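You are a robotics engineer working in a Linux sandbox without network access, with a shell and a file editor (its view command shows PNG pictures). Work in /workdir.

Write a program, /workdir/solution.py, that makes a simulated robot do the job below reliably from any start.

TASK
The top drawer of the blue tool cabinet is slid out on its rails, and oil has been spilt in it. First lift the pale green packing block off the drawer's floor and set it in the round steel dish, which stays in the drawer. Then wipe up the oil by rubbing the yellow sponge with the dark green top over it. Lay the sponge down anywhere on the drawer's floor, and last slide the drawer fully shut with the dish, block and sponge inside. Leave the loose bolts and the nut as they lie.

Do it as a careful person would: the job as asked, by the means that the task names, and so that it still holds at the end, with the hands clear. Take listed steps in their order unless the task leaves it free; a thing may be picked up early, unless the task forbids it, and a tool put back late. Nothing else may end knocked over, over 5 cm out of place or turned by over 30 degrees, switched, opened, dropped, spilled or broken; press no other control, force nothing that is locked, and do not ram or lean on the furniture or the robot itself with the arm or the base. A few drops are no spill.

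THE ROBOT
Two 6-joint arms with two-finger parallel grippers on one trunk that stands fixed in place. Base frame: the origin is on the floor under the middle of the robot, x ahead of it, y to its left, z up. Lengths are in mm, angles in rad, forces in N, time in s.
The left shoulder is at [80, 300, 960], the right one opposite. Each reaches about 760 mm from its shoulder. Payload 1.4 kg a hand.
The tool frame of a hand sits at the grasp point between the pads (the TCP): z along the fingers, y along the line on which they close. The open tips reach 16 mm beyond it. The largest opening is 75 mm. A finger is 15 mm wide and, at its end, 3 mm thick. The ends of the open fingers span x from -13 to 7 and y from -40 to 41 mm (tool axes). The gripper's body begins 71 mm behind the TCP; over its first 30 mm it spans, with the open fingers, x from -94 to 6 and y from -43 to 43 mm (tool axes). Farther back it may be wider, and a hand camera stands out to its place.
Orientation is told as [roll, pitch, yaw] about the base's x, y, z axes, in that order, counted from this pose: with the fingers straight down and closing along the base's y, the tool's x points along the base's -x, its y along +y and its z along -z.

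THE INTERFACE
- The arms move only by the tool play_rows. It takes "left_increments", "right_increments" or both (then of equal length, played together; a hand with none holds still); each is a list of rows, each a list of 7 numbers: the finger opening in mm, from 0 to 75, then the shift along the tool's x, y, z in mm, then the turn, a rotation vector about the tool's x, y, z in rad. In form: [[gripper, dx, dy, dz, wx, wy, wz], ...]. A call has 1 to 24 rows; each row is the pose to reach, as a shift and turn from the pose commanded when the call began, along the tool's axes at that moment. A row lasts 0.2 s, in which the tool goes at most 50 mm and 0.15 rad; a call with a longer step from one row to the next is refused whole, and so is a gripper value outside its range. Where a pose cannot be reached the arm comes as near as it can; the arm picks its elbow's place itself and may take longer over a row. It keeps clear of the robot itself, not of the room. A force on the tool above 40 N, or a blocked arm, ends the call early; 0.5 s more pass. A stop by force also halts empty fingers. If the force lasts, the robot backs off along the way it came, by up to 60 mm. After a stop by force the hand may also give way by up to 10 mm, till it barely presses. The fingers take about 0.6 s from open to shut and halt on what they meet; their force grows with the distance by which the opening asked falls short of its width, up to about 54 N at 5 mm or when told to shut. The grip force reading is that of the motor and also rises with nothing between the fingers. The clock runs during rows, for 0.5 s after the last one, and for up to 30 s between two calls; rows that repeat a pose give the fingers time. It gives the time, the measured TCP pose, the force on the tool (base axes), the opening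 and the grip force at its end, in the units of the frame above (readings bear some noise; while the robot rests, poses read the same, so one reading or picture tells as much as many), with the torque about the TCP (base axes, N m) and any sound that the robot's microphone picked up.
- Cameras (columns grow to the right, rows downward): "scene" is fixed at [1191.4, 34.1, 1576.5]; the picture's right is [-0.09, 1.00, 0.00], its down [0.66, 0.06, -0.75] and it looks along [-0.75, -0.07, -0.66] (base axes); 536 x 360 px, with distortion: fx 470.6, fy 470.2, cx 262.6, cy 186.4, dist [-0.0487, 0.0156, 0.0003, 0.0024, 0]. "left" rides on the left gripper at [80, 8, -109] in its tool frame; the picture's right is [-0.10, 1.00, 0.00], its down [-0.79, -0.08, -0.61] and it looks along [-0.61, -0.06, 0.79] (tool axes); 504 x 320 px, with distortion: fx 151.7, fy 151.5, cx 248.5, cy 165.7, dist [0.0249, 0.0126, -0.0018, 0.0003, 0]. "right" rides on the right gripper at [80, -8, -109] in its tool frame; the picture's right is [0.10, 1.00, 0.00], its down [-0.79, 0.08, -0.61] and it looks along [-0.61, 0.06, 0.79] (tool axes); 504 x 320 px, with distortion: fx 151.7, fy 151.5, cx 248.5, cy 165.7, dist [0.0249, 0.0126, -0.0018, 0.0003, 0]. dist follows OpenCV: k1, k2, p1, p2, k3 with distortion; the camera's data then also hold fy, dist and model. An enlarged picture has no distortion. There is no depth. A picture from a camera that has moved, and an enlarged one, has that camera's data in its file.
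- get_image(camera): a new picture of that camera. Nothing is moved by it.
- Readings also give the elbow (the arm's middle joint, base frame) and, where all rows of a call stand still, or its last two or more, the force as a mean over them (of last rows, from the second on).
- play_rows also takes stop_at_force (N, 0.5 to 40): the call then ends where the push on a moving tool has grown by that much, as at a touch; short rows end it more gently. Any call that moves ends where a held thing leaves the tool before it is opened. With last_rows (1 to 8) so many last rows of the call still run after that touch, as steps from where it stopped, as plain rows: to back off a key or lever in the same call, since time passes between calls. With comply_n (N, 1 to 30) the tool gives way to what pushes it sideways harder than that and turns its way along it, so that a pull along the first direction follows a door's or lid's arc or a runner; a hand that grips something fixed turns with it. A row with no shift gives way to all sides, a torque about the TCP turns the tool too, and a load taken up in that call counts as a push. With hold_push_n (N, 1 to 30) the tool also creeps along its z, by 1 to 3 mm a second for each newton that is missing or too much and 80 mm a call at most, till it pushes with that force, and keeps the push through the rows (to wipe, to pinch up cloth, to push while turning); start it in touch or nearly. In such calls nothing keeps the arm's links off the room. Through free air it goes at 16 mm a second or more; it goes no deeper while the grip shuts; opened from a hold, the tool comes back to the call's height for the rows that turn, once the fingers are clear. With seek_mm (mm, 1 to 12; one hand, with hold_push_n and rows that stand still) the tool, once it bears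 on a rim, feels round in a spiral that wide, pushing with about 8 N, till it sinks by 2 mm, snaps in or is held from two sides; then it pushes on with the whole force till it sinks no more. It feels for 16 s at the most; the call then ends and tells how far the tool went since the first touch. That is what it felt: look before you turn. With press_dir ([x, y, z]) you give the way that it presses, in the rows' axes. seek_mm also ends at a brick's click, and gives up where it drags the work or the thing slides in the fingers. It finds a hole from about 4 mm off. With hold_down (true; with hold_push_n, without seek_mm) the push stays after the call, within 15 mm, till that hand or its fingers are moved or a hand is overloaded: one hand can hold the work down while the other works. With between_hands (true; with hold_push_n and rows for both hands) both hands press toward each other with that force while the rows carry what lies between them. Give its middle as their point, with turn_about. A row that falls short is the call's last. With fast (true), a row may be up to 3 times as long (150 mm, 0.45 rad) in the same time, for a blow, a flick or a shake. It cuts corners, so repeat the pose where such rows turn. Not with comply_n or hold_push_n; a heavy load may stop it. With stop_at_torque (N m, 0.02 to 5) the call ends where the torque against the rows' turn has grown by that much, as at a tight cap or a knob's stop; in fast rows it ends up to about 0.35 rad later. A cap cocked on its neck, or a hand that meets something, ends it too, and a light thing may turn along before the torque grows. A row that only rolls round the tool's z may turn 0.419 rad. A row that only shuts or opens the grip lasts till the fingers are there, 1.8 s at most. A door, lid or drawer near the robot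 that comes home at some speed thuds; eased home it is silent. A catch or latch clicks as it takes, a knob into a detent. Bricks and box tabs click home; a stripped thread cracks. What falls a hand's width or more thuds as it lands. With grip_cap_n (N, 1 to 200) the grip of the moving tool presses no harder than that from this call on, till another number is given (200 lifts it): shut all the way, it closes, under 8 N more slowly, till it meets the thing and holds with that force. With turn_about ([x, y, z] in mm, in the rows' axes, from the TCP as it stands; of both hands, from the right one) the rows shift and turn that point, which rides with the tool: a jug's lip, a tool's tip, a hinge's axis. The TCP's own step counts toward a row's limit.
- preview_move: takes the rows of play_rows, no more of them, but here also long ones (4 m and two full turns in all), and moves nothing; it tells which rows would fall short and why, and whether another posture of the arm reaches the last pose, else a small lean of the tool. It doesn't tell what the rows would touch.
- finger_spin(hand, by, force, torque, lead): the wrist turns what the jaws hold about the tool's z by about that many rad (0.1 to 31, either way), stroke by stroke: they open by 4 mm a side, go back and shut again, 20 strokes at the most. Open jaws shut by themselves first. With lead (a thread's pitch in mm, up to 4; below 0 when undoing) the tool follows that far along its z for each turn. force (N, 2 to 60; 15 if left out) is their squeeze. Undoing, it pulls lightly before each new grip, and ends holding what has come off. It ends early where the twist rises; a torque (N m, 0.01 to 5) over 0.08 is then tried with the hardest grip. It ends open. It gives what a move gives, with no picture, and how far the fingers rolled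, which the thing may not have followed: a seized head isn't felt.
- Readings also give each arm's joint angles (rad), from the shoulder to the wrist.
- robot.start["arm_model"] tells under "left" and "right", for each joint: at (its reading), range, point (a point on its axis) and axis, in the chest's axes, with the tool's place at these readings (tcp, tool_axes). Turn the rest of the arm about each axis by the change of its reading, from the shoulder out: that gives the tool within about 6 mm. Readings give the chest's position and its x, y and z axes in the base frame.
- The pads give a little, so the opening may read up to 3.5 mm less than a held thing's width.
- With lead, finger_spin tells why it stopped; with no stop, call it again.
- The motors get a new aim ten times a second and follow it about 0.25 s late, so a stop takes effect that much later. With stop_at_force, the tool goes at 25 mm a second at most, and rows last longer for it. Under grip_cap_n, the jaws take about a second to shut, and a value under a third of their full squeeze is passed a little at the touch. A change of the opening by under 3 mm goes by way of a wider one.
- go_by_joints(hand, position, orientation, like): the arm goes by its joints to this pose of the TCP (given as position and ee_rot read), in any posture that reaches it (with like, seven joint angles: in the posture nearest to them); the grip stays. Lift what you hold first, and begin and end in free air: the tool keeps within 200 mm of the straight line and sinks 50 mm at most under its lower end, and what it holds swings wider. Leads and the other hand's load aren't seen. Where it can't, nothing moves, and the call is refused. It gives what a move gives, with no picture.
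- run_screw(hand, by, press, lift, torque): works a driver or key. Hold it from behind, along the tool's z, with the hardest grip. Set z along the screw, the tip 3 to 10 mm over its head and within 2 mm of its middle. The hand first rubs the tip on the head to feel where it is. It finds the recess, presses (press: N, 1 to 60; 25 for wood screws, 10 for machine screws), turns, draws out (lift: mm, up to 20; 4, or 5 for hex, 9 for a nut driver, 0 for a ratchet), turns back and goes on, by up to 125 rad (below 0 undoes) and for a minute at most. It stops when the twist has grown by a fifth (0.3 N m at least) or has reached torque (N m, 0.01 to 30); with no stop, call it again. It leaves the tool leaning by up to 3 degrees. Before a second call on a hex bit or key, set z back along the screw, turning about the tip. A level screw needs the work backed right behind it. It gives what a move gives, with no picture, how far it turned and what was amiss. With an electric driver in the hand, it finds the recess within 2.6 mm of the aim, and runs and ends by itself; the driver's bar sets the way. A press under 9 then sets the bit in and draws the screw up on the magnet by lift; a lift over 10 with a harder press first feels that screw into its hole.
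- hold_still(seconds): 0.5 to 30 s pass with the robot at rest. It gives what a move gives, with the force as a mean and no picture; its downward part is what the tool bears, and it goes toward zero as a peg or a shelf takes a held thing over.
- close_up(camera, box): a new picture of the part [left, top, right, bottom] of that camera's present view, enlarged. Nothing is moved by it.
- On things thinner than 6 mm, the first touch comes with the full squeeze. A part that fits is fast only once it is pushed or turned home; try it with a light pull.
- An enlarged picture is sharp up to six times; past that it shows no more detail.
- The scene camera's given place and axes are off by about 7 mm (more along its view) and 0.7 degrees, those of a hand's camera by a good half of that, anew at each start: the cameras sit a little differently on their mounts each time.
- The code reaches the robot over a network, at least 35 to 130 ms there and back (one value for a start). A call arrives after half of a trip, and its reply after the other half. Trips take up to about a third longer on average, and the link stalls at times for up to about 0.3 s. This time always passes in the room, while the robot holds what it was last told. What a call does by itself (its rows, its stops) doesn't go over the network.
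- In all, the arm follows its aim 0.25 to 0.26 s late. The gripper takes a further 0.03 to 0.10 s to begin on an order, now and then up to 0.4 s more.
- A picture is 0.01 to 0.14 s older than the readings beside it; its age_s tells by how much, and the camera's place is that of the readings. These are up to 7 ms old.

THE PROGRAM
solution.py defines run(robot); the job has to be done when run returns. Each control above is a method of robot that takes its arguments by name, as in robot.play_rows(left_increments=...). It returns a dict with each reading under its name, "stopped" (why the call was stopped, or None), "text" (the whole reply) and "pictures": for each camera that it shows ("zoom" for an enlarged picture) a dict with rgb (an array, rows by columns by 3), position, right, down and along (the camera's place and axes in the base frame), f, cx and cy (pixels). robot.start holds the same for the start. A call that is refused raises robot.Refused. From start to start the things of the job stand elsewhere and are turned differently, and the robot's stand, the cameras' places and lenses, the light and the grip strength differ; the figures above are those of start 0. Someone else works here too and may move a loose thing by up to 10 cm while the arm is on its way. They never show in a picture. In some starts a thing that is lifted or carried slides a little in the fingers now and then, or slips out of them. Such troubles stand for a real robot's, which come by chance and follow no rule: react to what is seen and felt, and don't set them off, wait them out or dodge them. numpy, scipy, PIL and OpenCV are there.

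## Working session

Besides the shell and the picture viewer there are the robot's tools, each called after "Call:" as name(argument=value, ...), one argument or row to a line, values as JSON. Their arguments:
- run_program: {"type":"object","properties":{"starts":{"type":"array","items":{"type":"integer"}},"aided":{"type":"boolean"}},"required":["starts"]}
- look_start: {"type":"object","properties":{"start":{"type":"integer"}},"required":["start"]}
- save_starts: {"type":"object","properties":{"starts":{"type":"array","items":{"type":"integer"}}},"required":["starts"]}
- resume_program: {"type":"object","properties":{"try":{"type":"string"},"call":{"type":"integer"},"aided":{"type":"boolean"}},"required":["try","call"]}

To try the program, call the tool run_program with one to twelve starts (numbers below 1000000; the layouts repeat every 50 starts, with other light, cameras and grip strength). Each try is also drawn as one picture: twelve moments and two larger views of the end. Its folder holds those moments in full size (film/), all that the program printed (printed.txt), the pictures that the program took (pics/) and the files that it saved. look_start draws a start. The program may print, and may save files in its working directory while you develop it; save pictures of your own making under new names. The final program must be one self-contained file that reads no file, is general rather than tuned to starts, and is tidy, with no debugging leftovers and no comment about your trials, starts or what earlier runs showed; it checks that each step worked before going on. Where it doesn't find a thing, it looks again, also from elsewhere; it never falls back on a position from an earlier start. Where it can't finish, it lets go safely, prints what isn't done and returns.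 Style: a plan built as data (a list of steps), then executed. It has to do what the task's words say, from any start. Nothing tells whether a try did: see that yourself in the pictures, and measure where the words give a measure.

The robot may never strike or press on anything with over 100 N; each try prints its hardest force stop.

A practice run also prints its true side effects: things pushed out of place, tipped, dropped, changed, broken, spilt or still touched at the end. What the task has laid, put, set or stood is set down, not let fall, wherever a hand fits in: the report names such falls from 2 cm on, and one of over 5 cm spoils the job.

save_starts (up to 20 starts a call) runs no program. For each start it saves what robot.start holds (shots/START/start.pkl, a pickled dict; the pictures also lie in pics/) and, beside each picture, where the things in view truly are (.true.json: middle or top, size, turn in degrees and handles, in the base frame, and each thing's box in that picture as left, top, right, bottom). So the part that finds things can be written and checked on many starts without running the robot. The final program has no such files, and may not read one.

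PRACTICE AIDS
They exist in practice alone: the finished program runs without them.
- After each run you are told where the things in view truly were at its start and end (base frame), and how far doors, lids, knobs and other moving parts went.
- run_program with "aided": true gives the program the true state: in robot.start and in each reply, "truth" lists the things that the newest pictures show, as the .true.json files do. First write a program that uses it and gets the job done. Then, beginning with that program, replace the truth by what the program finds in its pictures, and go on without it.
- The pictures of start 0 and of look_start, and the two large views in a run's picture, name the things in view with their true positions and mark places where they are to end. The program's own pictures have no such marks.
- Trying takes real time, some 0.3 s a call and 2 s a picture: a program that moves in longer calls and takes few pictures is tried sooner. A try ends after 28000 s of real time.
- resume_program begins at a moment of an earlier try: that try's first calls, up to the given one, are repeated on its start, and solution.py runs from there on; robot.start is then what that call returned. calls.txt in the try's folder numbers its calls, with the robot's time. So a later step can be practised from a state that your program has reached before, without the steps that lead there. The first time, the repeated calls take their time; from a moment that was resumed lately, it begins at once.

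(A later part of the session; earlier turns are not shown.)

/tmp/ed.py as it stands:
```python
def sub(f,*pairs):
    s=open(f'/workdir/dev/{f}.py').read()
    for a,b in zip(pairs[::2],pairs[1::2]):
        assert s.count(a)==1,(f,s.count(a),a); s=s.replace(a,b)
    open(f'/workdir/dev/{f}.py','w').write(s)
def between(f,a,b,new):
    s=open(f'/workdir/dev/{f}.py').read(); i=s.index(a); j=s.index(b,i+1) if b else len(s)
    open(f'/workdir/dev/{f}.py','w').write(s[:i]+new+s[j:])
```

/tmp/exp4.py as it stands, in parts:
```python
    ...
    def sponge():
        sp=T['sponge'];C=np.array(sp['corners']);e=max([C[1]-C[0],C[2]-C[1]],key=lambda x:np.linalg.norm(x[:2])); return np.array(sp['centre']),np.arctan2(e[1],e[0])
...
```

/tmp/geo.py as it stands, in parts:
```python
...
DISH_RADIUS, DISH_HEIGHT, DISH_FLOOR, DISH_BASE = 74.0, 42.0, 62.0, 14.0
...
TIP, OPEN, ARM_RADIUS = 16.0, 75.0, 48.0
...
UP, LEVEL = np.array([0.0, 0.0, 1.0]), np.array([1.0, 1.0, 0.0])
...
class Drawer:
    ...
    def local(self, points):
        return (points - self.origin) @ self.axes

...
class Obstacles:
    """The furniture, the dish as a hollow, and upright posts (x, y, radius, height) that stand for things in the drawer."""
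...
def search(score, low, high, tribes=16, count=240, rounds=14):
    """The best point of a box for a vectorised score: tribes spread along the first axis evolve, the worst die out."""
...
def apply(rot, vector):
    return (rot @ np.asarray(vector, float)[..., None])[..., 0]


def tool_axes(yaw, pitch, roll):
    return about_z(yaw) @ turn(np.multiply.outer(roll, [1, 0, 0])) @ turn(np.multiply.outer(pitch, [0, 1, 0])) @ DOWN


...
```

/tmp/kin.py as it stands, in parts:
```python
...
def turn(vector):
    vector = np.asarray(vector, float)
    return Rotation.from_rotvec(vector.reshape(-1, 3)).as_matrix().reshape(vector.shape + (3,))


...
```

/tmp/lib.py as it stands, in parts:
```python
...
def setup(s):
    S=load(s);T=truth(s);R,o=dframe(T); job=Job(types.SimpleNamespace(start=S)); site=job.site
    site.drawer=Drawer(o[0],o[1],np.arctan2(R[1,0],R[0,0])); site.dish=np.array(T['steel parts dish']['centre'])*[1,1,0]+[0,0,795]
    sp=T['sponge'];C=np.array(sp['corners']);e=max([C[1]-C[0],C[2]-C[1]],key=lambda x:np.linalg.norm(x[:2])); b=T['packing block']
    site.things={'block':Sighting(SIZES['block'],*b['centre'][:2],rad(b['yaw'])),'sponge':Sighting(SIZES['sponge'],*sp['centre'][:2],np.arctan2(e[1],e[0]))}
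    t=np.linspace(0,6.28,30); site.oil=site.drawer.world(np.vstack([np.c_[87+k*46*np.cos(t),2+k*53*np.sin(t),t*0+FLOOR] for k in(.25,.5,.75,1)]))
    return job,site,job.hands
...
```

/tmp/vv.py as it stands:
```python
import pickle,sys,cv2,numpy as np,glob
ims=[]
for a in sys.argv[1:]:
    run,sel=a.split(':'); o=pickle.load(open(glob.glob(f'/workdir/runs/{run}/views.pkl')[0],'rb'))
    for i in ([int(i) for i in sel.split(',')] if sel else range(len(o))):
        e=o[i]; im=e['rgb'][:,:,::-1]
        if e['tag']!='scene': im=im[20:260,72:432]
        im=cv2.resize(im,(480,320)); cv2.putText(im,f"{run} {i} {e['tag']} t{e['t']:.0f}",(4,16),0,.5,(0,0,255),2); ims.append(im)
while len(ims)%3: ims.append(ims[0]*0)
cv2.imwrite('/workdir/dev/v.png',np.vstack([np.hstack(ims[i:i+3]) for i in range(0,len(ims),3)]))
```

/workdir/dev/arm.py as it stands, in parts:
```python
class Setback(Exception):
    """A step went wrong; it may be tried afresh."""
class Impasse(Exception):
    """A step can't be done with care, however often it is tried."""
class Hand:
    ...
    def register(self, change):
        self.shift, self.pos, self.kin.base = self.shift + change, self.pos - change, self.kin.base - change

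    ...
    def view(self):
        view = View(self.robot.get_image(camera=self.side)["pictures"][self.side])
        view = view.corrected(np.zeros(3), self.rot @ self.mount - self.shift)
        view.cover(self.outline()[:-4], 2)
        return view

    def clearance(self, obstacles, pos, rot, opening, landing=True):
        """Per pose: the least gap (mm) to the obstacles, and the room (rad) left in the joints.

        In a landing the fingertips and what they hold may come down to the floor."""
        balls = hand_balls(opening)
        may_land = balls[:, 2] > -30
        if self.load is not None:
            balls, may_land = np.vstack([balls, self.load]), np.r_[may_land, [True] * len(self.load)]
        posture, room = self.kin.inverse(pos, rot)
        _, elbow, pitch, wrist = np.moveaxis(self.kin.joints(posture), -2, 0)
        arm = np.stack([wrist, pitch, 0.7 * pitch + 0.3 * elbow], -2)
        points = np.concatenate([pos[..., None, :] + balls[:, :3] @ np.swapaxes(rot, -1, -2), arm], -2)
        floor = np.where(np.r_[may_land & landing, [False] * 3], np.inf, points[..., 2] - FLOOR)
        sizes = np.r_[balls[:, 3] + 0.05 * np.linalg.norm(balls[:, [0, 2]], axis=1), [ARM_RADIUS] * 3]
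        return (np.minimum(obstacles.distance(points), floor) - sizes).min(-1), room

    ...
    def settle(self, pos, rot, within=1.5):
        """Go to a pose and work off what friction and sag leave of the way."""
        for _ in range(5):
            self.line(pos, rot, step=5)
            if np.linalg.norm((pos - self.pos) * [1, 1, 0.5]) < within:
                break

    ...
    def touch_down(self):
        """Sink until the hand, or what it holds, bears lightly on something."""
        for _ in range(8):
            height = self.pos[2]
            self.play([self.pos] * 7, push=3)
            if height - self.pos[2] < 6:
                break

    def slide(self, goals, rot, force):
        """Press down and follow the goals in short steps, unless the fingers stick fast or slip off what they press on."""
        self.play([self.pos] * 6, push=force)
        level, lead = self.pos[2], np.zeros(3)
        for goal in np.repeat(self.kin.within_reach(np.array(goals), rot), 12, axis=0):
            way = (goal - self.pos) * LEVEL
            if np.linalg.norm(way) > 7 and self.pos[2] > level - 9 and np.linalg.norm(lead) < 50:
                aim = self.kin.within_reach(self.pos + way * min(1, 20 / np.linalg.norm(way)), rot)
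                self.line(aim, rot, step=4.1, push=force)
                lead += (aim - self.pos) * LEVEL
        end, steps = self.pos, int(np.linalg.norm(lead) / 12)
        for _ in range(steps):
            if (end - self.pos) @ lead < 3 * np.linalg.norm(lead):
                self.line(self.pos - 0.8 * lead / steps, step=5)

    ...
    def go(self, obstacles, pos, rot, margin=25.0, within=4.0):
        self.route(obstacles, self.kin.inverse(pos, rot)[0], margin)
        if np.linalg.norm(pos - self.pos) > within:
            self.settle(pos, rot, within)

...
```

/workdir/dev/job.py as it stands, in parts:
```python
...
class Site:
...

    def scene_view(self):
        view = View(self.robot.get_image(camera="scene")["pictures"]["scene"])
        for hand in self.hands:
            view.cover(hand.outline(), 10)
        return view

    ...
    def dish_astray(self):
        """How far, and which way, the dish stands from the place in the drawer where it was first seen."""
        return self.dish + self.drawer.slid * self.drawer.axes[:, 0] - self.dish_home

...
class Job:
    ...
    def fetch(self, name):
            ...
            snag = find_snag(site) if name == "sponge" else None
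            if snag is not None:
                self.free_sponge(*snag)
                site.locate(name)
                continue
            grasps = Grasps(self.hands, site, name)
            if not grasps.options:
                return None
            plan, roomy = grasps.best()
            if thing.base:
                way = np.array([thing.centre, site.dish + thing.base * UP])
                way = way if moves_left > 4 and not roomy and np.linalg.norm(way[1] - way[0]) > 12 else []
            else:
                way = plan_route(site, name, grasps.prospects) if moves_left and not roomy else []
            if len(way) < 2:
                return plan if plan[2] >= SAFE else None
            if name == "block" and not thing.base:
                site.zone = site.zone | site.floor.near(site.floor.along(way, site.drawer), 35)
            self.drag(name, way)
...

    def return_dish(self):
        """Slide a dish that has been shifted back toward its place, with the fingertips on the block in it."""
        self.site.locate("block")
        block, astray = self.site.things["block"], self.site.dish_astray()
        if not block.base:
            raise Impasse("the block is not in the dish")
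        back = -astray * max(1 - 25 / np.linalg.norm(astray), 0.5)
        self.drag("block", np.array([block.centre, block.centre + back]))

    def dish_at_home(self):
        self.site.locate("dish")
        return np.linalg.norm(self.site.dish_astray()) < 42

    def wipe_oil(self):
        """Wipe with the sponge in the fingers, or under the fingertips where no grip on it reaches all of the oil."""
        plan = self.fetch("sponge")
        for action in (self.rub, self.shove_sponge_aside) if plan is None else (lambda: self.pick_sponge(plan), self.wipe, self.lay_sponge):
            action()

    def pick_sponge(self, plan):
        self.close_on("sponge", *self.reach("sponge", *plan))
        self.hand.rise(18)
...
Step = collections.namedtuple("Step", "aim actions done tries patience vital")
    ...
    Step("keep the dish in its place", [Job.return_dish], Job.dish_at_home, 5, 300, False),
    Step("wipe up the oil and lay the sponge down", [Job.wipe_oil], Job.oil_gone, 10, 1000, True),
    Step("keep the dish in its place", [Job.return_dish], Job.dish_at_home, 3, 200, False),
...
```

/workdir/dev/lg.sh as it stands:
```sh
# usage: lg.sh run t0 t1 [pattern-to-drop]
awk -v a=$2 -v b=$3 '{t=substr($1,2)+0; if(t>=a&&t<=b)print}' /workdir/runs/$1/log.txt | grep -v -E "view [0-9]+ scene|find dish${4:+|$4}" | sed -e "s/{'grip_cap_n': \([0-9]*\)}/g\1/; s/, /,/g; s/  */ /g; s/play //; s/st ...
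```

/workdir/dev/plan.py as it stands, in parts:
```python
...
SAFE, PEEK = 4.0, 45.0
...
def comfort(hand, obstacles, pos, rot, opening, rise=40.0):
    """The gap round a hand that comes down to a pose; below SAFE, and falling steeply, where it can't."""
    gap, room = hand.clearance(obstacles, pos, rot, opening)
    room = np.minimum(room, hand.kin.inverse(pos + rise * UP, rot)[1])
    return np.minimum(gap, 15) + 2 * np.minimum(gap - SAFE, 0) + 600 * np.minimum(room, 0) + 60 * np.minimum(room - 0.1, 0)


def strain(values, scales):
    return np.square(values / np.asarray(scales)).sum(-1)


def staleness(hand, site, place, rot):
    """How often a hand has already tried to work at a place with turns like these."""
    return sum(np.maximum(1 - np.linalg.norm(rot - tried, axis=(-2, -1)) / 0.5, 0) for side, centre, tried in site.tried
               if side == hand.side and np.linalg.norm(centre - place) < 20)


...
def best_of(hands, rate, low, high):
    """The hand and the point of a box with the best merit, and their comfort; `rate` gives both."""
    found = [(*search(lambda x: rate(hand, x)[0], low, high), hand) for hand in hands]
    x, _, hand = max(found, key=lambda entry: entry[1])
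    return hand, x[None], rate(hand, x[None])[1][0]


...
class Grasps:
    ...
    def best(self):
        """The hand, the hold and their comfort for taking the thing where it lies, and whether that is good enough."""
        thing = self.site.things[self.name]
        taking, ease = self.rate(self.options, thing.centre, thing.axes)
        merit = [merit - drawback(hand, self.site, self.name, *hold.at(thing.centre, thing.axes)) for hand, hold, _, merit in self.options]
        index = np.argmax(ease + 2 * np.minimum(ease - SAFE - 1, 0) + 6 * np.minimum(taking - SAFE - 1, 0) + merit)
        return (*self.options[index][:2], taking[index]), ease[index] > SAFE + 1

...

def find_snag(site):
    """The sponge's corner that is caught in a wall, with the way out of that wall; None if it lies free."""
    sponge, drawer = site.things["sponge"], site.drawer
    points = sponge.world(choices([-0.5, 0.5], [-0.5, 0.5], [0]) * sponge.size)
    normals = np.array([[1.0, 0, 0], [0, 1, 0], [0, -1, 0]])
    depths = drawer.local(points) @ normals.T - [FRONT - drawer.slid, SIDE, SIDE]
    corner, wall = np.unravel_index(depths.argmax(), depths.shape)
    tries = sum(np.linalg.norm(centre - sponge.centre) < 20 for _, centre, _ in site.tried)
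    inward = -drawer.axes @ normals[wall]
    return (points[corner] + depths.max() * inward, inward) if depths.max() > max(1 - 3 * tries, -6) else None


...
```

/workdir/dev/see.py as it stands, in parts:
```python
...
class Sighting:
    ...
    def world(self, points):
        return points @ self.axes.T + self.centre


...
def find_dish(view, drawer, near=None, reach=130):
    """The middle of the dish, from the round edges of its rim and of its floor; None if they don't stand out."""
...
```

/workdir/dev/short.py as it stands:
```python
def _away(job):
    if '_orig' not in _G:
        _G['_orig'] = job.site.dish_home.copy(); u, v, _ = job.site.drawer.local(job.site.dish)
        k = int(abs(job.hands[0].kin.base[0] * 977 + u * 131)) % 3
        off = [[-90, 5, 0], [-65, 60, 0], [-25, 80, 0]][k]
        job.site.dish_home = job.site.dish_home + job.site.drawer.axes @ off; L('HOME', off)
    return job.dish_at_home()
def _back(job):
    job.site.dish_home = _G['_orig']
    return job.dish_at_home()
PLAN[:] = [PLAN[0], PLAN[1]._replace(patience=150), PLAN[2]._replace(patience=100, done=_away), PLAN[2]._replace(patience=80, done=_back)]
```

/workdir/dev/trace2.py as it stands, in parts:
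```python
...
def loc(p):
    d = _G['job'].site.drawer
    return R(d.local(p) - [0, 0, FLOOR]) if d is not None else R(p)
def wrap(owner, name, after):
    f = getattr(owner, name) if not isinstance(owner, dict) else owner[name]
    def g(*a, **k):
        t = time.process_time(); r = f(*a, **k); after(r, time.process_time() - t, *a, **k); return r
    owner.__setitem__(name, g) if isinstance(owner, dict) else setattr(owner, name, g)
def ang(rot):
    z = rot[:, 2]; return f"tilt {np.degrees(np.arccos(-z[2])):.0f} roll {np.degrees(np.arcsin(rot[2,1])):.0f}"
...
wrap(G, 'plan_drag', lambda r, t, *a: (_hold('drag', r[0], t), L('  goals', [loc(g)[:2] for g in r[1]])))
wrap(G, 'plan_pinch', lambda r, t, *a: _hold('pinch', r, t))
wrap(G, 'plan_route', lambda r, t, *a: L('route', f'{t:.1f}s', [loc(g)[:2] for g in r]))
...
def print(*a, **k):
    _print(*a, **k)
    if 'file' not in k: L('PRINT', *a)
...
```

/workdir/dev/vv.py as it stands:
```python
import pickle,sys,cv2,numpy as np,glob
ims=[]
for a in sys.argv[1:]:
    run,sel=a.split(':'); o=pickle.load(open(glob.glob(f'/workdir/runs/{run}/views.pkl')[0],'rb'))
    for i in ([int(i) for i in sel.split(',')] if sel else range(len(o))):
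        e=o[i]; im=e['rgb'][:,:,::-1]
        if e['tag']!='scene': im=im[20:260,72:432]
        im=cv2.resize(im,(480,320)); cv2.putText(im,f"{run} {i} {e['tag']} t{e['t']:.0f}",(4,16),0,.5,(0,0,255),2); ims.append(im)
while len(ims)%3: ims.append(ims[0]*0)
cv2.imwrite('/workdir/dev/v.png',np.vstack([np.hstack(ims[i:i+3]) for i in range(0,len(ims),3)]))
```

Call:
run_program(
  starts=[114,119,128,102,126,135],
  aided=true,
)

```text
start 114: the program ran to its end; ended at 215 s after 121 calls; force stops 0; side effects: sponge was laid on the spill, not wiped over it; picture: runs/048_start114/film.png
truly, at the start (base frame, mm): packing block middle [435.0, -70.0, 803.0], turned -32.0 degrees; steel parts dish middle [339.0, 74.0, 816.0], turned 71.0 degrees; sponge middle [576.0, -187.0, 811.0]; top tool cabinet drawer inside top [577.0, -3.0, 795.0], turned -45.0 degrees; top tool cabinet drawer middle [506.0, -74.0, 838.0], slid to 375.0 (shut 0.0, open 375.0); bolt middle [568.0, 115.0, 803.0], turned -41.0 degrees; index card middle [658.0, 304.0, 961.0], turned -45.0 degrees
truly, at the end (base frame, mm): packing block middle [513.0, -41.0, 803.0], turned -33.0 degrees; steel parts dish middle [339.0, 74.0, 816.0], turned 71.0 degrees; sponge middle [576.0, -187.0, 811.0]; top tool cabinet drawer inside top [577.0, -3.0, 795.0], turned -45.0 degrees; top tool cabinet drawer middle [506.0, -74.0, 838.0], slid to 375.0 (shut 0.0, open 375.0); index card middle [658.0, 304.0, 961.0], turned -45.0 degrees; bolt middle [568.0, 115.0, 803.0], turned -41.0 degrees
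truly, parts that move: top tool cabinet drawer slides from 0 (shut) to 375 (open) mm: 375 at the start, 374.9 to 375 on the way, 375 at the end; argon valve turns from 0 (shut) to 120 (open) degrees: 0 at the start, 0 to 0 on the way, 0 at the end
Trying to set the packing block in the dish: the block no longer lies as it did
Trying to set the packing block in the dish: the left arm stopped: stopped in row 2 (left hand): the held thing left the tool; the commanded pose is now the measured one
Trying to set the packing block in the dish: the left arm stopped: stopped in row 1 (left hand): the held thing left the tool; the commanded pose is now the measured one
Trying to set the packing block in the dish: the right arm stopped: stopped in row 2 (right hand): the held thing left the tool; the commanded pose is now the measured one
Trying to set the packing block in the dish: the right arm stopped: stopped in row 1 (right hand): the held thing left the tool; the commanded pose is now the measured one
Trying to set the packing block in the dish: the right arm stopped: stopped in row 2 (right hand): the held thing left the tool; the commanded pose is now the measured one
Unable to set the packing block in the dish: it takes too long
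Not done: set the packing block in the dish; keep the dish in its place

start 119: the program ran to its end; ended at 236 s after 154 calls; force stops 0; side effects: sponge was laid on the spill, not wiped over it; picture: runs/048_start119/film.png
truly, at the start (base frame, mm): packing block middle [435.0, 37.0, 803.0], turned 66.0 degrees; steel parts dish middle [333.0, 142.0, 816.0], turned 38.0 degrees; sponge middle [647.0, -168.0, 811.0]; top tool cabinet drawer inside top [577.0, 68.0, 795.0], turned -45.0 degrees; top tool cabinet drawer middle [506.0, -3.0, 838.0], slid to 375.0 (shut 0.0, open 375.0); bolt middle [568.0, 185.0, 803.0], turned -41.0 degrees; nut middle [656.0, 78.0, 799.0], turned -25.0 degrees; index card middle [658.0, 375.0, 961.0], turned -45.0 degrees; plastic cup middle [806.0, 240.0, 1010.0], turned -45.0 degrees; second tool cabinet drawer middle [771.0, 262.0, 687.0], slid to 0.0 (shut 0.0, open 375.0)
truly, at the end (base frame, mm): packing block middle [359.0, 125.0, 817.0], turned 56.0 degrees; steel parts dish middle [335.0, 142.0, 816.0], turned 38.0 degrees; sponge middle [647.0, -167.0, 811.0]; top tool cabinet drawer inside top [577.0, 68.0, 795.0], turned -45.0 degrees; top tool cabinet drawer middle [506.0, -3.0, 838.0], slid to 374.7 (shut 0.0, open 375.0); index card middle [658.0, 375.0, 961.0], turned -45.0 degrees; bolt middle [568.0, 185.0, 803.0], turned -41.0 degrees
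truly, parts that move: top tool cabinet drawer slides from 0 (shut) to 375 (open) mm: 375 at the start, 374.7 to 375 on the way, 374.7 at the end; second tool cabinet drawer slides from 0 (shut) to 375 (open) mm: 0 at the start, 0 to 0 on the way, 0 at the end
Unable to keep the dish in its place: it takes too long
The job is done.

start 128: the program ran to its end; ended at 263 s after 161 calls; force stops 0; side effects: dish was pushed out of place; sponge was laid on the spill, not wiped over it; picture: runs/048_start128/film.png
truly, at the start (base frame, mm): packing block middle [450.0, 148.0, 803.0], turned -92.0 degrees; steel parts dish middle [573.0, 299.0, 816.0], turned 94.0 degrees; sponge middle [567.0, -141.0, 811.0]; top tool cabinet drawer inside top [606.0, 90.0, 795.0], turned -90.0 degrees; top tool cabinet drawer middle [505.0, 90.0, 838.0], slid to 375.0 (shut 0.0, open 375.0); bolt middle [682.0, 180.0, 803.0], turned -86.0 degrees; nut middle [669.0, 41.0, 799.0], turned -70.0 degrees; bolt middle [667.0, -125.0, 803.0], turned -61.0 degrees; index card middle [880.0, 250.0, 961.0], turned -90.0 degrees
truly, at the end (base frame, mm): packing block middle [605.0, 266.0, 817.0], turned -175.0 degrees; steel parts dish middle [601.0, 290.0, 816.0], turned 53.0 degrees; sponge middle [567.0, -141.0, 811.0]; top tool cabinet drawer inside top [606.0, 90.0, 795.0], turned -90.0 degrees; top tool cabinet drawer middle [506.0, 90.0, 838.0], slid to 374.8 (shut 0.0, open 375.0)
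truly, parts that move: top tool cabinet drawer slides from 0 (shut) to 375 (open) mm: 375 at the start, 374.8 to 375 on the way, 374.8 at the end; second tool cabinet drawer slides from 0 (shut) to 375 (open) mm: 0 at the start, 0 to 0 on the way, 0 at the end; third tool cabinet drawer slides from 0 (shut) to 375 (open) mm: 0 at the start, 0 to 0 on the way, 0 at the end
Unable to keep the dish in its place: it takes too long
The job is done.

start 102: the program ran to its end; ended at 297 s after 166 calls; force stops 0; side effects: sponge was laid on the spill, not wiped over it; picture: runs/048_start102/film.png
truly, at the start (base frame, mm): packing block middle [513.0, 137.0, 803.0], turned -135.0 degrees; steel parts dish middle [665.0, 208.0, 816.0], turned -174.0 degrees; sponge middle [352.0, -124.0, 811.0]; top tool cabinet drawer inside top [563.0, -11.0, 795.0], turned -135.0 degrees; top tool cabinet drawer middle [492.0, 60.0, 838.0], slid to 375.0 (shut 0.0, open 375.0); bolt middle [454.0, -207.0, 803.0], turned -106.0 degrees; nut middle [573.0, -90.0, 799.0], turned -115.0 degrees
truly, at the end (base frame, mm): packing block middle [665.0, 183.0, 817.0], turned -170.0 degrees; steel parts dish middle [668.0, 201.0, 816.0], turned 175.0 degrees; sponge middle [352.0, -125.0, 811.0]; top tool cabinet drawer inside top [563.0, -12.0, 795.0], turned -135.0 degrees; top tool cabinet drawer middle [492.0, 60.0, 838.0], slid to 374.7 (shut 0.0, open 375.0); bolt middle [454.0, -207.0, 803.0], turned -106.0 degrees
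truly, parts that move: top tool cabinet drawer slides from 0 (shut) to 375 (open) mm: 375 at the start, 374.7 to 375 on the way, 374.7 at the end; second tool cabinet drawer slides from 0 (shut) to 375 (open) mm: 0 at the start, 0 to 0 on the way, 0 at the end
Unable to keep the dish in its place: it takes too long
The job is done.

start 126: the program ran to its end; ended at 297 s after 178 calls; force stops 0; side effects: sponge was laid on the spill, not wiped over it; picture: runs/048_start126/film.png
truly, at the start (base frame, mm): packing block middle [502.0, 79.0, 803.0], turned -9.0 degrees; steel parts dish middle [651.0, 149.0, 816.0], turned 37.0 degrees; sponge middle [380.0, -217.0, 811.0]; top tool cabinet drawer inside top [563.0, -82.0, 795.0], turned -135.0 degrees; top tool cabinet drawer middle [492.0, -11.0, 838.0], slid to 375.0 (shut 0.0, open 375.0); bolt middle [454.0, -278.0, 803.0], turned -106.0 degrees; nut middle [573.0, -161.0, 799.0], turned -115.0 degrees; bolt middle [680.0, -73.0, 803.0], turned -131.0 degrees; plastic cup middle [735.0, -311.0, 1010.0], turned -135.0 degrees
truly, at the end (base frame, mm): packing block middle [636.0, 129.0, 817.0], turned 48.0 degrees; steel parts dish middle [650.0, 145.0, 816.0], turned 36.0 degrees; sponge middle [380.0, -218.0, 811.0]; top tool cabinet drawer inside top [564.0, -83.0, 795.0], turned -135.0 degrees; top tool cabinet drawer middle [492.0, -12.0, 838.0], slid to 374.1 (shut 0.0, open 375.0); bolt middle [455.0, -278.0, 803.0], turned -106.0 degrees; nut middle [573.0, -162.0, 799.0], turned -115.0 degrees
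truly, parts that move: top tool cabinet drawer slides from 0 (shut) to 375 (open) mm: 375 at the start, 374.1 to 375 on the way, 374.1 at the end
Unable to keep the dish in its place: it takes too long
The job is done.

start 135: the program ran to its end; ended at 198 s after 111 calls; force stops 0; side effects: sponge was laid on the spill, not wiped over it; shim block was dragged, not carried; picture: runs/048_start135/film.png
truly, at the start (base frame, mm): packing block middle [568.0, -13.0, 803.0], turned 159.0 degrees; steel parts dish middle [677.0, 66.0, 816.0], turned 121.0 degrees; sponge middle [437.0, -154.0, 811.0]; top tool cabinet drawer inside top [634.0, -153.0, 795.0], turned -135.0 degrees; top tool cabinet drawer middle [562.0, -82.0, 838.0], slid to 375.0 (shut 0.0, open 375.0); bolt middle [525.0, -348.0, 803.0], turned -106.0 degrees; nut middle [643.0, -232.0, 799.0], turned -115.0 degrees; bolt middle [751.0, -143.0, 803.0], turned -131.0 degrees; plastic cup middle [806.0, -382.0, 1010.0], turned -135.0 degrees; second tool cabinet drawer middle [828.0, -347.0, 687.0], slid to 0.0 (shut 0.0, open 375.0)
truly, at the end (base frame, mm): packing block middle [588.0, -288.0, 803.0], turned 162.0 degrees; steel parts dish middle [678.0, 66.0, 816.0], turned 121.0 degrees; sponge middle [437.0, -154.0, 811.0]; top tool cabinet drawer inside top [634.0, -153.0, 795.0], turned -135.0 degrees; top tool cabinet drawer middle [563.0, -82.0, 838.0], slid to 374.7 (shut 0.0, open 375.0); bolt middle [525.0, -349.0, 803.0], turned -106.0 degrees
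truly, parts that move: top tool cabinet drawer slides from 0 (shut) to 375 (open) mm: 375 at the start, 374.7 to 375 on the way, 374.7 at the end; second tool cabinet drawer slides from 0 (shut) to 375 (open) mm: 0 at the start, 0 to 0 on the way, 0 at the end; third tool cabinet drawer slides from 0 (shut) to 375 (open) mm: 0 at the start, 0 to 0 on the way, 0 at the end
Unable to set the packing block in the dish: it takes too long
Not done: set the packing block in the dish; keep the dish in its place
```

```bash
cd /workdir/dev; sh lg.sh 048_start114 60 140 "slid|find sponge|oil" | head -75; echo; sh lg.sh 048_start119 100 240 "slid|find sponge|oil|register" | grep -v "play [lr] [0-9]* *\[" | head -70
```

```text
[68] l 23 [58,-36,77] err [-5,-2,4] w 54.0 F [2,0,2] 
[69] l 2 [64,-33,73] err [0,0,1] w 54.0 F [-1,2,1] 
[69] view 8 left
[69] find block ([78,-30,0],-86,'')
[69] register left [-17.1,-5.8,0.0] [-17.1,-5.8,0.0]
[71] l 4 [61,-35,43] err [-1,-1,-13] w 54.0 F [8,-5,0] 
[72] l 3 [62,-33,55] err [0,0,-1] w 54.0 F [2,-1,-1] 
[73] l 3 [63,-33,48] err [1,0,4] w 54.0 F [5,-4,0] 
[74] l 1 [63,-33,48] err [1,1,4] w 54.0 F [1,0,0] 
[74] l 1 [62,-32,47] err [0,1,3] w 54.0 F [-2,2,1] 
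[75] l 1 [63,-33,46] err [0,1,2] w 54.0 F [3,-3,2] 
[75] view 9 left
[75] find block ([64,-19,0],-86,'')
[75] register left [0.6,-4.4,0.0] [-16.5,-10.2,0.0]
[76] l 1 [61,-35,46] err [-2,-1,1] w 54.0 F [-6,6,0] 
[77] l 1 [63,-33,45] err [1,1,0] w 54.0 F [-9,7,1] 
[77] view 10 left
[77] find block ([60,-22,0],-86,'')
[77] register left [1.3,0.5,0.0] [-15.3,-9.7,0.0]
[78] l 4 [64,-31,30] err [2,2,4] w 54.0 F [7,-4,2] 
[79] l 2 [63,-33,26] err [0,1,3] w 53.9 F [6,-4,4] 
[81] l 7 push [62,-33,26] err [0,0,0] w 53.9 F [4,-3,5] 
[84] l 6 g20 [62,-32,26] err [-1,1,0] w 38.5 F [-2,2,4] 
[85] l 2 [61,-32,26] err [0,0,-7] w 38.5 F [0,0,1] 
[87] l 2 [63,-36,27] err [1,-5,-7] w 37.7 F [1,-1,0] 
[88] l 2 [62,-35,30] err [0,-3,-5] w 35.5 F [0,-1,0] 
[90] l 2 [62,-33,34] err [0,-1,-4] w 33.6 F [6,-5,-2] 
[92] l 2 [63,-30,45] err [1,2,2] w 17.2 F [2,0,-1] the left arm stopped: row 2 (left hand): the held thing left the tool; 
[92] PRINT Trying to set the packing block in the dish: the left arm stopped: row 2 (left hand): the held thing left the tool; 
[92] l 7 push [62,-30,44] err [-1,0,0] w 6.4 F [-2,1,0] the left arm stopped: row 1 (left hand): the held thing left the tool; 
[92] PRINT Trying to set the packing block in the dish: the left arm stopped: row 1 (left hand): the held thing left the tool; 
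[94] l 7 push [62,-25,42] err [0,5,-2] w 0.0 F [4,-2,3] 
[97] l 6 g200 [61,-25,41] err [0,0,-1] w 54.3 F [-1,0,2] 
[98] l 2 [62,-30,40] err [0,-5,-9] w 54.3 F [2,-2,-1] 
[99] l 3 [62,-26,47] err [0,-1,-2] w 54.3 F [3,-1,0] 
[101] l 8 [64,-43,72] err [0,2,-7] w 54.3 F [3,-2,-2] 
[102] l 3 [64,-48,81] err [0,-4,-5] w 54.3 F [-1,2,-3] 
[103] l 3 [63,-44,95] err [0,-1,0] w 54.3 F [0,0,-1] 
[104] l 4 [64,-41,124] err [0,3,6] w 54.3 F [-2,2,-2] 
[109] l 22 [-66,-475,239] err [-3,1,2] w 54.3 F [4,0,3] 
[109] find block ([67,-20,0],-80,'')
[109] grasps block 3.1s 408
[109] hold! 0.2s right [2,0,19] tilt 20 roll 0 ease 13.6
[122] r 31 [66,-20,78] err [-1,-1,4] w 53.8 F [5,4,0] 
[123] r 1 [66,-19,74] err [-1,-1,1] w 53.8 F [4,2,2] 
[123] view 12 right
[123] find block ([73,-27,0],-81,'')
[123] register right [-8.8,0.9,0.0] [-8.8,0.9,0.0]
[125] r 3 [69,-17,55] err [2,1,-3] w 53.8 F [4,3,1] 
[126] r 2 [66,-18,51] err [-1,1,6] w 53.8 F [-1,-1,2] 
[126] r 2 [69,-18,42] err [2,1,-3] w 53.8 F [1,1,1] 
[127] r 1 [68,-18,44] err [1,0,-2] w 53.8 F [-6,-6,0] 
[127] view 13 right
[127] find block ([67,-21,0],-80,'')
[127] register right [0.1,0.6,0.0] [-8.7,1.5,0.0]
[129] r 4 [65,-19,32] err [-2,0,5] w 53.8 F [-2,-2,2] 
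[130] r 2 [67,-19,22] err [0,-1,-2] w 53.8 F [-1,0,1] 
[132] r 7 push [65,-19,18] err [-2,0,-4] w 53.7 F [-1,0,4] 
[134] r 6 g20 [63,-18,18] err [-2,1,0] w 38.5 F [-2,-1,4] 
[135] r 2 [63,-18,18] err [1,0,-7] w 38.4 F [-2,-2,1] 
[137] r 2 [67,-19,21] err [4,-1,-5] w 36.6 F [-9,-9,1] 
[138] r 2 [63,-19,23] err [0,-1,-7] w 35.5 F [-3,-4,0] 
[140] r 2 [64,-18,25] err [2,0,-5] w 33.9 F [-2,-2,-2] 

[100] l 2 [118,-82,16] err [1,-3,-7] w 38.7 F [-4,1,-1] 
[101] l 2 [119,-83,22] err [1,-4,-3] w 38.7 F [-5,2,-1] 
[102] l 2 [116,-78,30] err [-2,2,0] w 38.7 F [10,-4,-3] 
[103] l 2 [117,-80,38] err [-1,-1,-2] w 38.7 F [4,-1,-2] 
[103] plan_block_place 0.4s [118,-225,37] tilt 12 roll 0 ease 15.0
[106] l 13 [121,-224,85] err [3,1,5] w 38.6 F [8,-3,0] 
[108] l 2 [118,-225,83] err [0,0,3] w 38.6 F [-1,0,0] 
[108] view 9 left
[109] l 3 [119,-230,75] err [0,1,0] w 38.6 F [3,-2,-1] 
[111] l 6 [115,-229,48] err [-4,1,3] w 38.6 F [0,-1,1] 
[113] l 7 push [116,-229,31] err [0,0,-17] w 38.4 F [-5,1,4] 
[115] l 7 push [116,-229,31] err [0,0,0] w 38.4 F [-2,-1,5] 
[117] l 6 g200 [115,-225,31] err [-1,4,0] w 52.2 F [-1,0,5] 
[118] l 2 [116,-230,32] err [1,-5,-7] w 52.4 F [-2,0,0] 
[119] l 3 [117,-229,33] err [2,-4,-7] w 52.4 F [-2,1,-1] 
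[121] l 8 [111,-229,69] err [2,1,-1] w 52.4 F [1,-1,-2] 
[122] l 3 [109,-229,84] err [-1,0,1] w 52.4 F [0,-1,-3] 
[124] l 3 [111,-231,100] err [0,-1,0] w 52.4 F [0,-1,-2] 
[125] l 3 [109,-228,120] err [-2,1,1] w 52.4 F [5,-1,-2] 
[128] l 12 [4,-422,240] err [1,2,3] w 52.4 F [3,-1,2] 
[128] find block ([134,-238,0],4,'')
[128] find block ([125,-228,14],4,'')
[128] find block ([134,-240,0],6,'')
[128] find block ([126,-229,14],6,'')
[128] HOME [-25,80,0]
[128] drag 4.1s left [-2,6,31] tilt 0 roll -0 ease 15.0
[128] goals [[113,-178]]
[139] l 12 [128,-242,108] err [0,-7,-1] w 45.4 F [-4,1,0] 
[140] l 2 [128,-233,108] err [-1,2,-1] w 45.4 F [-3,3,-1] 
[140] view 12 left
[140] find block ([123,-231,14],5,'')
[142] l 4 [130,-233,89] err [2,2,6] w 45.4 F [0,0,3] 
[143] l 2 [128,-234,82] err [0,1,-1] w 45.4 F [0,-1,2] 
[144] l 3 [128,-236,70] err [-1,-1,-1] w 45.4 F [0,0,1] 
[144] view 13 left
[144] find block ([125,-231,14],7,'')
[146] l 6 g200 [128,-236,68] err [0,-1,-2] w 0.0 F [0,1,1] 
[147] l 2 [127,-233,64] err [-1,1,0] w 0.0 F [0,0,2] 
[149] l 7 push [127,-233,46] err [0,0,-18] w 0.0 F [1,-1,2] 
[151] l 7 push [127,-233,45] err [0,0,-1] w 0.0 F [2,-1,6] 
[153] l 6 push [127,-233,45] err [0,0,0] w 0.0 F [1,-1,7] 
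[155] l 5 push [127,-231,46] err [5,-17,0] w 0.0 F [-5,3,7] 
[156] l 5 push [124,-217,45] err [2,-5,0] w 0.0 F [-3,2,6] 
[158] l 5 push [120,-203,45] err [2,-5,0] w 0.0 F [-6,4,7] 
[159] l 5 push [119,-193,45] err [5,-9,0] w 0.0 F [-8,5,6] 
[161] l 4 push [115,-184,45] err [2,-6,0] w 0.0 F [-9,4,6] 
[162] l 3 [116,-184,45] err [-3,11,0] w 0.0 F [2,0,11] 
[163] l 3 [116,-185,45] err [-4,10,0] w 0.0 F [1,0,9] 
[164] l 3 [116,-186,45] err [-4,10,0] w 0.0 F [2,0,10] 
[165] l 2 [116,-186,45] err [0,0,-8] w 0.0 F [1,1,5] 
[166] l 2 [116,-186,45] err [0,0,-8] w 0.0 F [0,1,2] 
[167] l 2 [116,-186,46] err [0,0,-8] w 0.0 F [0,1,-2] 
[168] l 2 [115,-182,53] err [-1,5,-1] w 0.0 F [-1,1,-2] 
[170] l 8 [116,-184,93] err [0,1,2] w 0.0 F [0,0,-3] 
[172] l 3 [116,-185,105] err [0,-1,-2] w 0.0 F [-1,1,-3] 
[173] l 3 [117,-185,119] err [0,-1,0] w 0.0 F [-2,2,-3] 
[174] l 4 [116,-183,144] err [0,1,1] w 0.0 F [-1,1,-2] 
[178] l 13 [5,-420,240] err [-2,0,3] w 0.0 F [3,0,3] 
[178] find block ([130,-205,0],16,'')
[178] find block ([121,-195,14],16,'')
[178] find block ([130,-206,0],15,'')
[178] find block ([121,-196,14],15,'')
[178] drag 3.0s left [0,6,31] tilt 0 roll -0 ease 15.0
[178] goals [[108,-146]]
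[188] l 14 [128,-206,101] err [5,-4,2] w 44.5 F [-4,3,-1] 
[189] l 2 [125,-200,99] err [2,1,0] w 44.5 F [-4,3,-2] 
[189] view 16 left
[189] find block ([121,-200,14],14,'')
[191] l 3 [122,-199,85] err [0,2,2] w 44.5 F [3,-2,1] 
[192] l 3 [121,-200,73] err [-1,2,2] w 44.5 F [1,0,2] 
```

```bash
cd /workdir/dev; cat > z18.py <<'EOF'
import glob,re
for p in sorted(glob.glob('/workdir/runs/0[34]*/log.txt')):
    L=open(p).read().split('\n')
    for k,l in enumerate(L):
        if "'grip_cap_n': 20}" in l and 'play' in L[k+1] and 'grip_cap' not in L[k+1]:
            m=re.search(r'play (\w).*?\[(-?\d+), (-?\d+), (-?\d+)\].* w ([\d.]+)',l); u,v,z=map(int,m.group(2,3,4))
            ws=[]
            for l2 in L[k+1:k+14]:
                if 'grip_cap' in l2: break
                m2=re.search(r'play \w.*?\[(-?\d+), (-?\d+), (-?\d+)\].* w ([\d.]+)',l2)
                if m2: ws.append((int(m2.group(3))-z,float(m2.group(4))))
                if 'left the tool' in l2: ws.append('LOST'); break
            on=((u-88)/50)**2+((v-2)/58)**2
            early=[w for w in ws if w!='LOST' and w[0]<14 and w[1]<float(m.group(5))-1.5]
            if on<2.2 or early: print(p.split('/')[3],l[:6],m.group(1),(u,v,z),'oil%.1f'%on,m.group(5),ws[:5],'LOST' if 'LOST' in ws else '')
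EOF
python z18.py | cut -c1-190; sh lg.sh 048_start128 20 270 "slid|find sponge|oil|register|play|view" | head -40; grep "find dish" /workdir/runs/048_start128/log.txt
```

```text
041_start29 [89]   l (130, 16, 20) oil0.8 38.4 [(3, 38.4), (23, 38.4), (70, 38.4), (66, 38.4), (45, 38.4)] 
043_start77 [605]  l (13, -23, 27) oil2.4 38.6 [(2, 37.8), (11, 36.8), (23, 35.8), (7, 35.0), (7, 34.8)] 
043_start84 [67]   r (131, -47, 23) oil1.5 38.5 [(2, 38.4), (6, 38.4), (21, 38.4), (19, 38.4)] 
043_start84 [133]  r (121, -50, 23) oil1.2 38.5 [(2, 38.2), (14, 38.1), (17, 38.1), (5, 38.1), (2, 37.9)] 
045_start148 [93]   l (96, -28, 20) oil0.3 38.6 [(0, 38.6), (1, 38.6), (9, 38.6), (9, 38.6), (15, 38.6)] 
047_start128 [86]   l (135, 26, 16) oil1.1 38.6 [(1, 38.6), (2, 38.6), (10, 38.6), (11, 38.6), (22, 38.6)] 
048_start114 [84]   l (62, -32, 26) oil0.6 38.5 [(0, 38.5), (1, 37.7), (4, 35.5), (8, 33.6), (19, 17.2)] LOST
048_start114 [134]  r (63, -18, 18) oil0.4 38.5 [(0, 38.4), (3, 36.6), (5, 35.5), (7, 33.9), (18, 17.5)] LOST
048_start114 [190]  r (60, -29, 18) oil0.6 38.5 [(1, 38.5), (6, 34.6), (10, 31.7), (17, 17.4), 'LOST'] LOST
[27] mount right [-0.8,-4.4,-0.3]
[27] find block ([156,-60,0],88,'')
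[27] find block ([156,-60,0],88,'')
[27] grasps block 3.6s 200
[27] hold? 0.1s left [10,0,20] tilt 43 roll 0 ease -45.6
[27] route 2.4s [[156,-60],[146,-80],[116,-100]]
[27] drag 3.8s left [-5,-5,32] tilt 30 roll -19 ease 10.4
[27] goals [[142,-76],[112,-96]]
[46] find block ([166,-61,0],89,'')
[52] find block ([153,-57,0],89,'')
[54] find block ([158,-61,0],89,'')
[85] find block ([124,-99,0],87,'')
[85] grasps block 5.0s 200
[85] hold! 0.1s left [2,0,17] tilt 0 roll 0 ease 15.0
[99] find block ([123,-103,0],89,'')
[105] find block ([126,-98,0],89,'')
[121] plan_block_place 0.3s [35,-212,34] tilt 5 roll 4 ease 15.0
[151] find block ([31,-231,0],66,'')
[151] find block ([28,-212,14],66,'')
[151] find block ([31,-230,0],66,'')
[151] find block ([28,-212,14],66,'')
[151] HOME [-25,80,0]
[151] drag 4.4s left [9,6,32] tilt 12 roll 11 ease 15.0
[151] goals [[10,-166]]
[167] find block ([17,-200,14],64,'')
[173] find block ([37,-221,14],60,'')
[175] find block ([31,-209,14],65,'')
[177] find block ([28,-211,14],61,'')
[210] find block ([14,-214,0],39,'')
[210] find block ([12,-196,14],40,'')
[210] find block ([15,-214,0],39,'')
[210] find block ([12,-196,14],43,'')
[210] drag 3.1s left [6,9,32] tilt 15 roll 14 ease 15.0
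[210] goals [[-1,-154]]
[223] find block ([16,-198,14],39,'')
[226] find block ([12,-198,14],39,'')
[259] find block ([3,-199,0],24,'')
[259] find block ([4,-180,14],-8,'')
[259] find block ([2,-201,0],16,'')
[259] find block ([4,-180,14],-9,'')
[27]  find dish [34, -210, 0]
[27]  find dish [29, -209, 0]
[27]  find dish [34, -210, 0]
[85]  find dish [34, -210, 0]
[126]  find dish [29, -213, 0]
[151]  find dish [33, -209, 0]
[151]  find dish [33, -209, 0]
[210]  find dish [25, -206, 0]
[210]  find dish [25, -206, 0]
[259]  find dish [5, -199, 0]
[259]  find dish [5, -199, 0]
[259]  find dish [5, -199, 0]
```

```bash
cd /workdir/dev; grep -n "view" /workdir/runs/048_start114/log.txt | awk '{print $1,$3,$4}' | tr '\n' ';'; python vv.py 048_start114:7,10,13,14,16,17; sh lg.sh 048_start114 175 200 "slid|find sponge|oil"; grep -i -n "slip\|slid\b" /workdir/runs/048_start114/calls.txt | head -5; ls /workdir/runs/048_start114
```

```text
1:[0] 0 scene;7:[10] 1 left;15:[21] 2 right;18:[24] 3 scene;19:[24] 4 scene;25:[24] 5 scene;38:[46] 6 left;45:[55] 7 scene;55:[69] 8 left;64:[75] 9 left;69:[77] 10 left;93:[109] 11 scene;103:[123] 12 right;110:[127] 13 right;133:[160] 14 scene;143:[174] 15 right;152:[180] 16 right;158:[183] 17 right;180:[215] 18 scene;[176] r 4 [64,-29,56] err [0,0,-1] w 54.4 F [-11,-9,-1] 
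[177] r 3 [63,-29,47] err [-1,0,2] w 54.4 F [8,5,2] 
[178] r 1 [69,-30,32] err [4,-1,-13] w 54.4 F [4,4,1] 
[179] r 3 [63,-30,48] err [-2,0,4] w 54.4 F [-4,-4,-1] 
[180] r 1 [65,-30,40] err [1,0,-4] w 54.4 F [9,8,0] 
[180] r 1 [66,-29,43] err [1,0,-2] w 54.4 F [-1,-1,-2] 
[180] view 16 right
[180] find block ([63,-13,0],-80,'')
[180] register right [3.8,-4.8,0.0] [-10.8,5.5,0.0]
[182] r 2 [63,-32,47] err [-1,-3,2] w 54.4 F [-8,-6,-2] 
[182] r 1 [63,-28,46] err [-1,1,1] w 54.4 F [11,9,0] 
[183] r 1 [66,-29,43] err [1,1,-2] w 54.4 F [6,6,0] 
[183] view 17 right
[183] find block ([62,-19,0],-81,'')
[183] register right [0.8,0.0,0.0] [-10.0,5.5,0.0]
[184] r 4 [63,-30,37] err [-2,-1,10] w 54.4 F [-7,-6,0] 
[186] r 3 [64,-30,24] err [0,-1,1] w 54.4 F [-10,-7,0] 
[188] r 7 push [61,-30,18] err [-3,0,-5] w 54.3 F [3,2,4] 
[190] r 6 g20 [60,-29,18] err [-2,1,0] w 38.5 F [0,0,4] 
[191] r 2 [60,-30,19] err [0,0,-8] w 38.5 F [-1,-1,0] 
[193] r 2 [64,-29,24] err [4,0,-3] w 34.6 F [-9,-7,-1] 
[195] r 2 [60,-29,28] err [0,0,-4] w 31.7 F [-6,-4,0] 
[196] r 2 [61,-29,35] err [1,1,-3] w 17.4 F [-6,-5,-1] the right arm stopped: row 2 (right hand): the held thing left the tool; 
[196] PRINT Trying to set the packing block in the dish: the right arm stopped: row 2 (right hand): the held thing left the tool; 
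[198] r 7 push [60,-29,35] err [-1,0,0] w 0.0 F [6,4,4] 
calls.txt
film
film.png
log.txt
moves.pkl
pics
printed.txt
solution.py
views.pkl
```

View /workdir/dev/v.png

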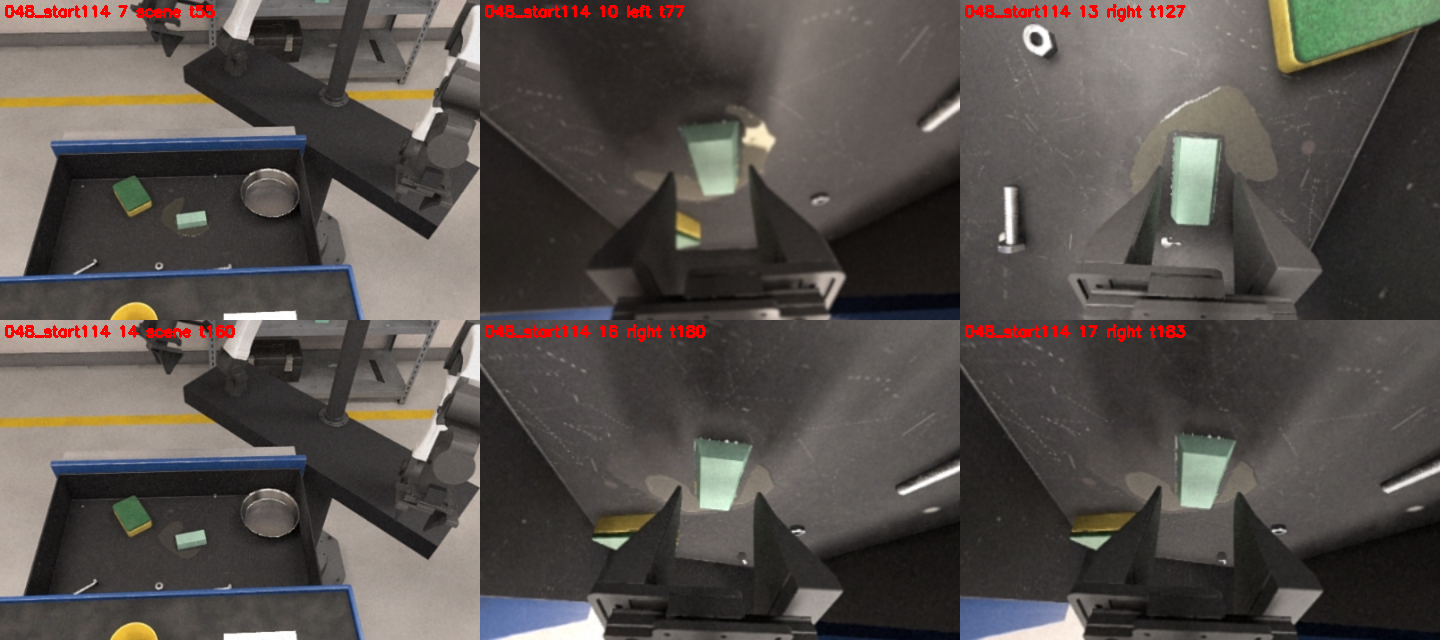

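```bash
cd /workdir/dev; cat > e13.py <<'EOF'
from ed import *
sub('arm','''    def slide(self, goals, rot, force):
        """Press down and follow the goals in short steps, unless the fingers stick fast or slip off what they press on."""''',
'''    def slide(self, goals, rot, force, sink=9, lag=50):
        """Press down and follow the goals in short steps, unless the fingers sink off what they press on, or stick and lag."""''',
'''self.pos[2] > level - 9 and np.linalg.norm(lead) < 50:''','''self.pos[2] > level - sink and np.linalg.norm(lead) < lag:''')
sub('plan','''def find_snag(site):''','''def plan_haul(hands, site, way):
    """A pose of the shut fingertips in the dish, just inside its leading wall, and their shift that draws it along a way."""
    ahead, obstacles = way / np.linalg.norm(way), site.obstacles("block")
    shift, passing = way + 17 * ahead, Obstacles(site.drawer, None, obstacles.posts)

    def poses(x):
        rot = tool_axes(*x.T)
        return site.dish + (DISH_FLOOR - 14) * ahead + DISH_BASE * UP - apply(rot, [-2, 0, TIP]), rot

    def rate(hand, x):
        pos, rot = poses(x)
        ease = comfort(hand, obstacles, pos, rot, 0.0, 55)
        along = np.mean([comfort(hand, passing, pos + share * shift, rot, 0.0) for share in (0.5, 1)], 0)
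        return 2 * ease + along - strain(x[:, 1:], 0.25) - 6 * staleness(hand, site, site.dish, rot), min_of(ease, along)

    hand, x, ease = best_of(hands, rate, [-np.pi, -0.8, -0.6], [np.pi, 0.8, 0.6])
    pos, rot = poses(x)
    return hand, pos[0], rot[0], shift, ease


def find_snag(site):'''.replace('min_of','np.minimum'),
'''    tries = sum(np.linalg.norm(centre - sponge.centre) < 20 for _, centre, _ in site.tried)
    inward =''','''    inward =''','max(1 - 3 * tries, -6)','max(1 - 3 * site.tries_at(sponge.centre), -6)')
sub('job','''    def scene_view(self):''','''    def tries_at(self, place):
        return sum(np.linalg.norm(centre - place) < 20 for _, centre, _ in self.tried)

    def scene_view(self):''',
'''            plan, roomy = grasps.best()
''','''            plan, roomy = grasps.best()
            roomy = roomy and (name != "block" or site.tries_at(thing.centre) < 3)
''',
'''    Step("wipe up the oil''','''    Step("set the packing block in the dish", [Job.pick_block, Job.place_block], Job.block_in_dish, 6, 400, True),
    Step("wipe up the oil''')
between('job','    def return_dish(self):','    def dish_at_home','''    def return_dish(self):
        """Draw a dish that has been shifted back toward its place, by its leading wall so that it doesn't turn."""
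        site, astray = self.site, self.site.dish_astray()
        way = -astray * max(1 - 22 / np.linalg.norm(astray), 0.5)
        hand, pos, rot, shift, ease = plan_haul(self.hands, site, way)
        if ease < SAFE - 3:
            raise Impasse("no hand has room in the dish")
        site.tried.append((hand.side, site.dish, rot))
        hand.opening = 0.0
        hand.go(site.obstacles(), pos + 58 * UP, rot)
        seen = find_dish(hand.view(), site.drawer, site.dish, 30)
        if seen is not None:
            hand.register(seen - site.dish)
        hand.settle(pos + 38 * UP, rot, 3)
        hand.touch_down()
        if hand.pos[2] > pos[2] + 25:
            raise Setback("the fingers didn't get into the dish")
        hand.slide([pos + shift], rot, 1.5, sink=30, lag=75)
        site.dish = site.dish + (hand.pos - pos - shift + way) * LEVEL

''')
sub('trace',"""wrap(G, 'plan_pinch',""","""wrap(G, 'plan_haul', lambda r, t, *a: L('plan_haul', r[0].side, loc(r[1]), loc(r[1] + r[3]), ang(r[2]), 'ease', round(r[4], 1)))
wrap(G, 'plan_pinch',""")
EOF
python e13.py; cat > z19.py <<'EOF'
from lib import *
for s in (14,19,28,2,26,35,4,11):
    job,site,hands=setup(s); home=site.dish.copy(); out=[]
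    for off in ([-80,0],[-55,55],[0,80],[55,55],[-40,-20]):
        p=site.drawer.local(home)+[*off,0]; p[0]=min(p[0],126); p[1]=max(p[1],-225); site.dish=site.drawer.world(p); a=site.dish-home
        r=plan_haul(hands,site,-a*max(1-22/np.linalg.norm(a),.5)); out.append((r[0].side[0],round(r[4]),round(deg(np.arccos(-r[2][2,2])))))
    print(s,site.drawer.local(home)[:2].round(),out,flush=True)
EOF
export OMP_NUM_THREADS=1; timeout 250 python z19.py; sed -i 's/patience=150/patience=120/; s/patience=100/patience=50/; s/patience=80/patience=50/' short.py; cat trace.py short.py > trace2.py; sh build.sh trace2.py
```

```text
14 [ 114. -223.] [('l', 10, 13), ('l', 8, 18), ('r', 10, 38), ('l', 9, 14), ('l', 10, 13)]
19 [ 120. -225.] [('l', 11, 16), ('l', 8, 20), ('l', 8, 16), ('l', 9, 18), ('l', 11, 17)]
28 [  33. -209.] [('l', 0, 20), ('l', 7, 11), ('l', 10, 22), ('l', 11, 26), ('l', 6, 11)]
2 [  83. -227.] [('l', -25, 46), ('l', 5, 44), ('l', 10, 46), ('l', 12, 48), ('l', -11, 38)]
26 [ 101. -226.] [('l', -36, 47), ('l', 1, 46), ('l', 10, 46), ('l', 9, 46), ('l', -15, 41)]
35 [ 124. -185.] [('r', -116, 55), ('r', -162, 55), ('r', -158, 55), ('l', -74, 52), ('r', -98, 52)]
4 [ 109. -225.] [('l', 10, 11), ('l', 6, 9), ('r', 7, 19), ('r', 7, 19), ('l', 10, 13)]
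11 [  45. -206.] [('l', 10, 11), ('l', 10, 7), ('l', 10, 10), ('l', 10, 13), ('l', 10, 13)]
1786 ../solution.py
```

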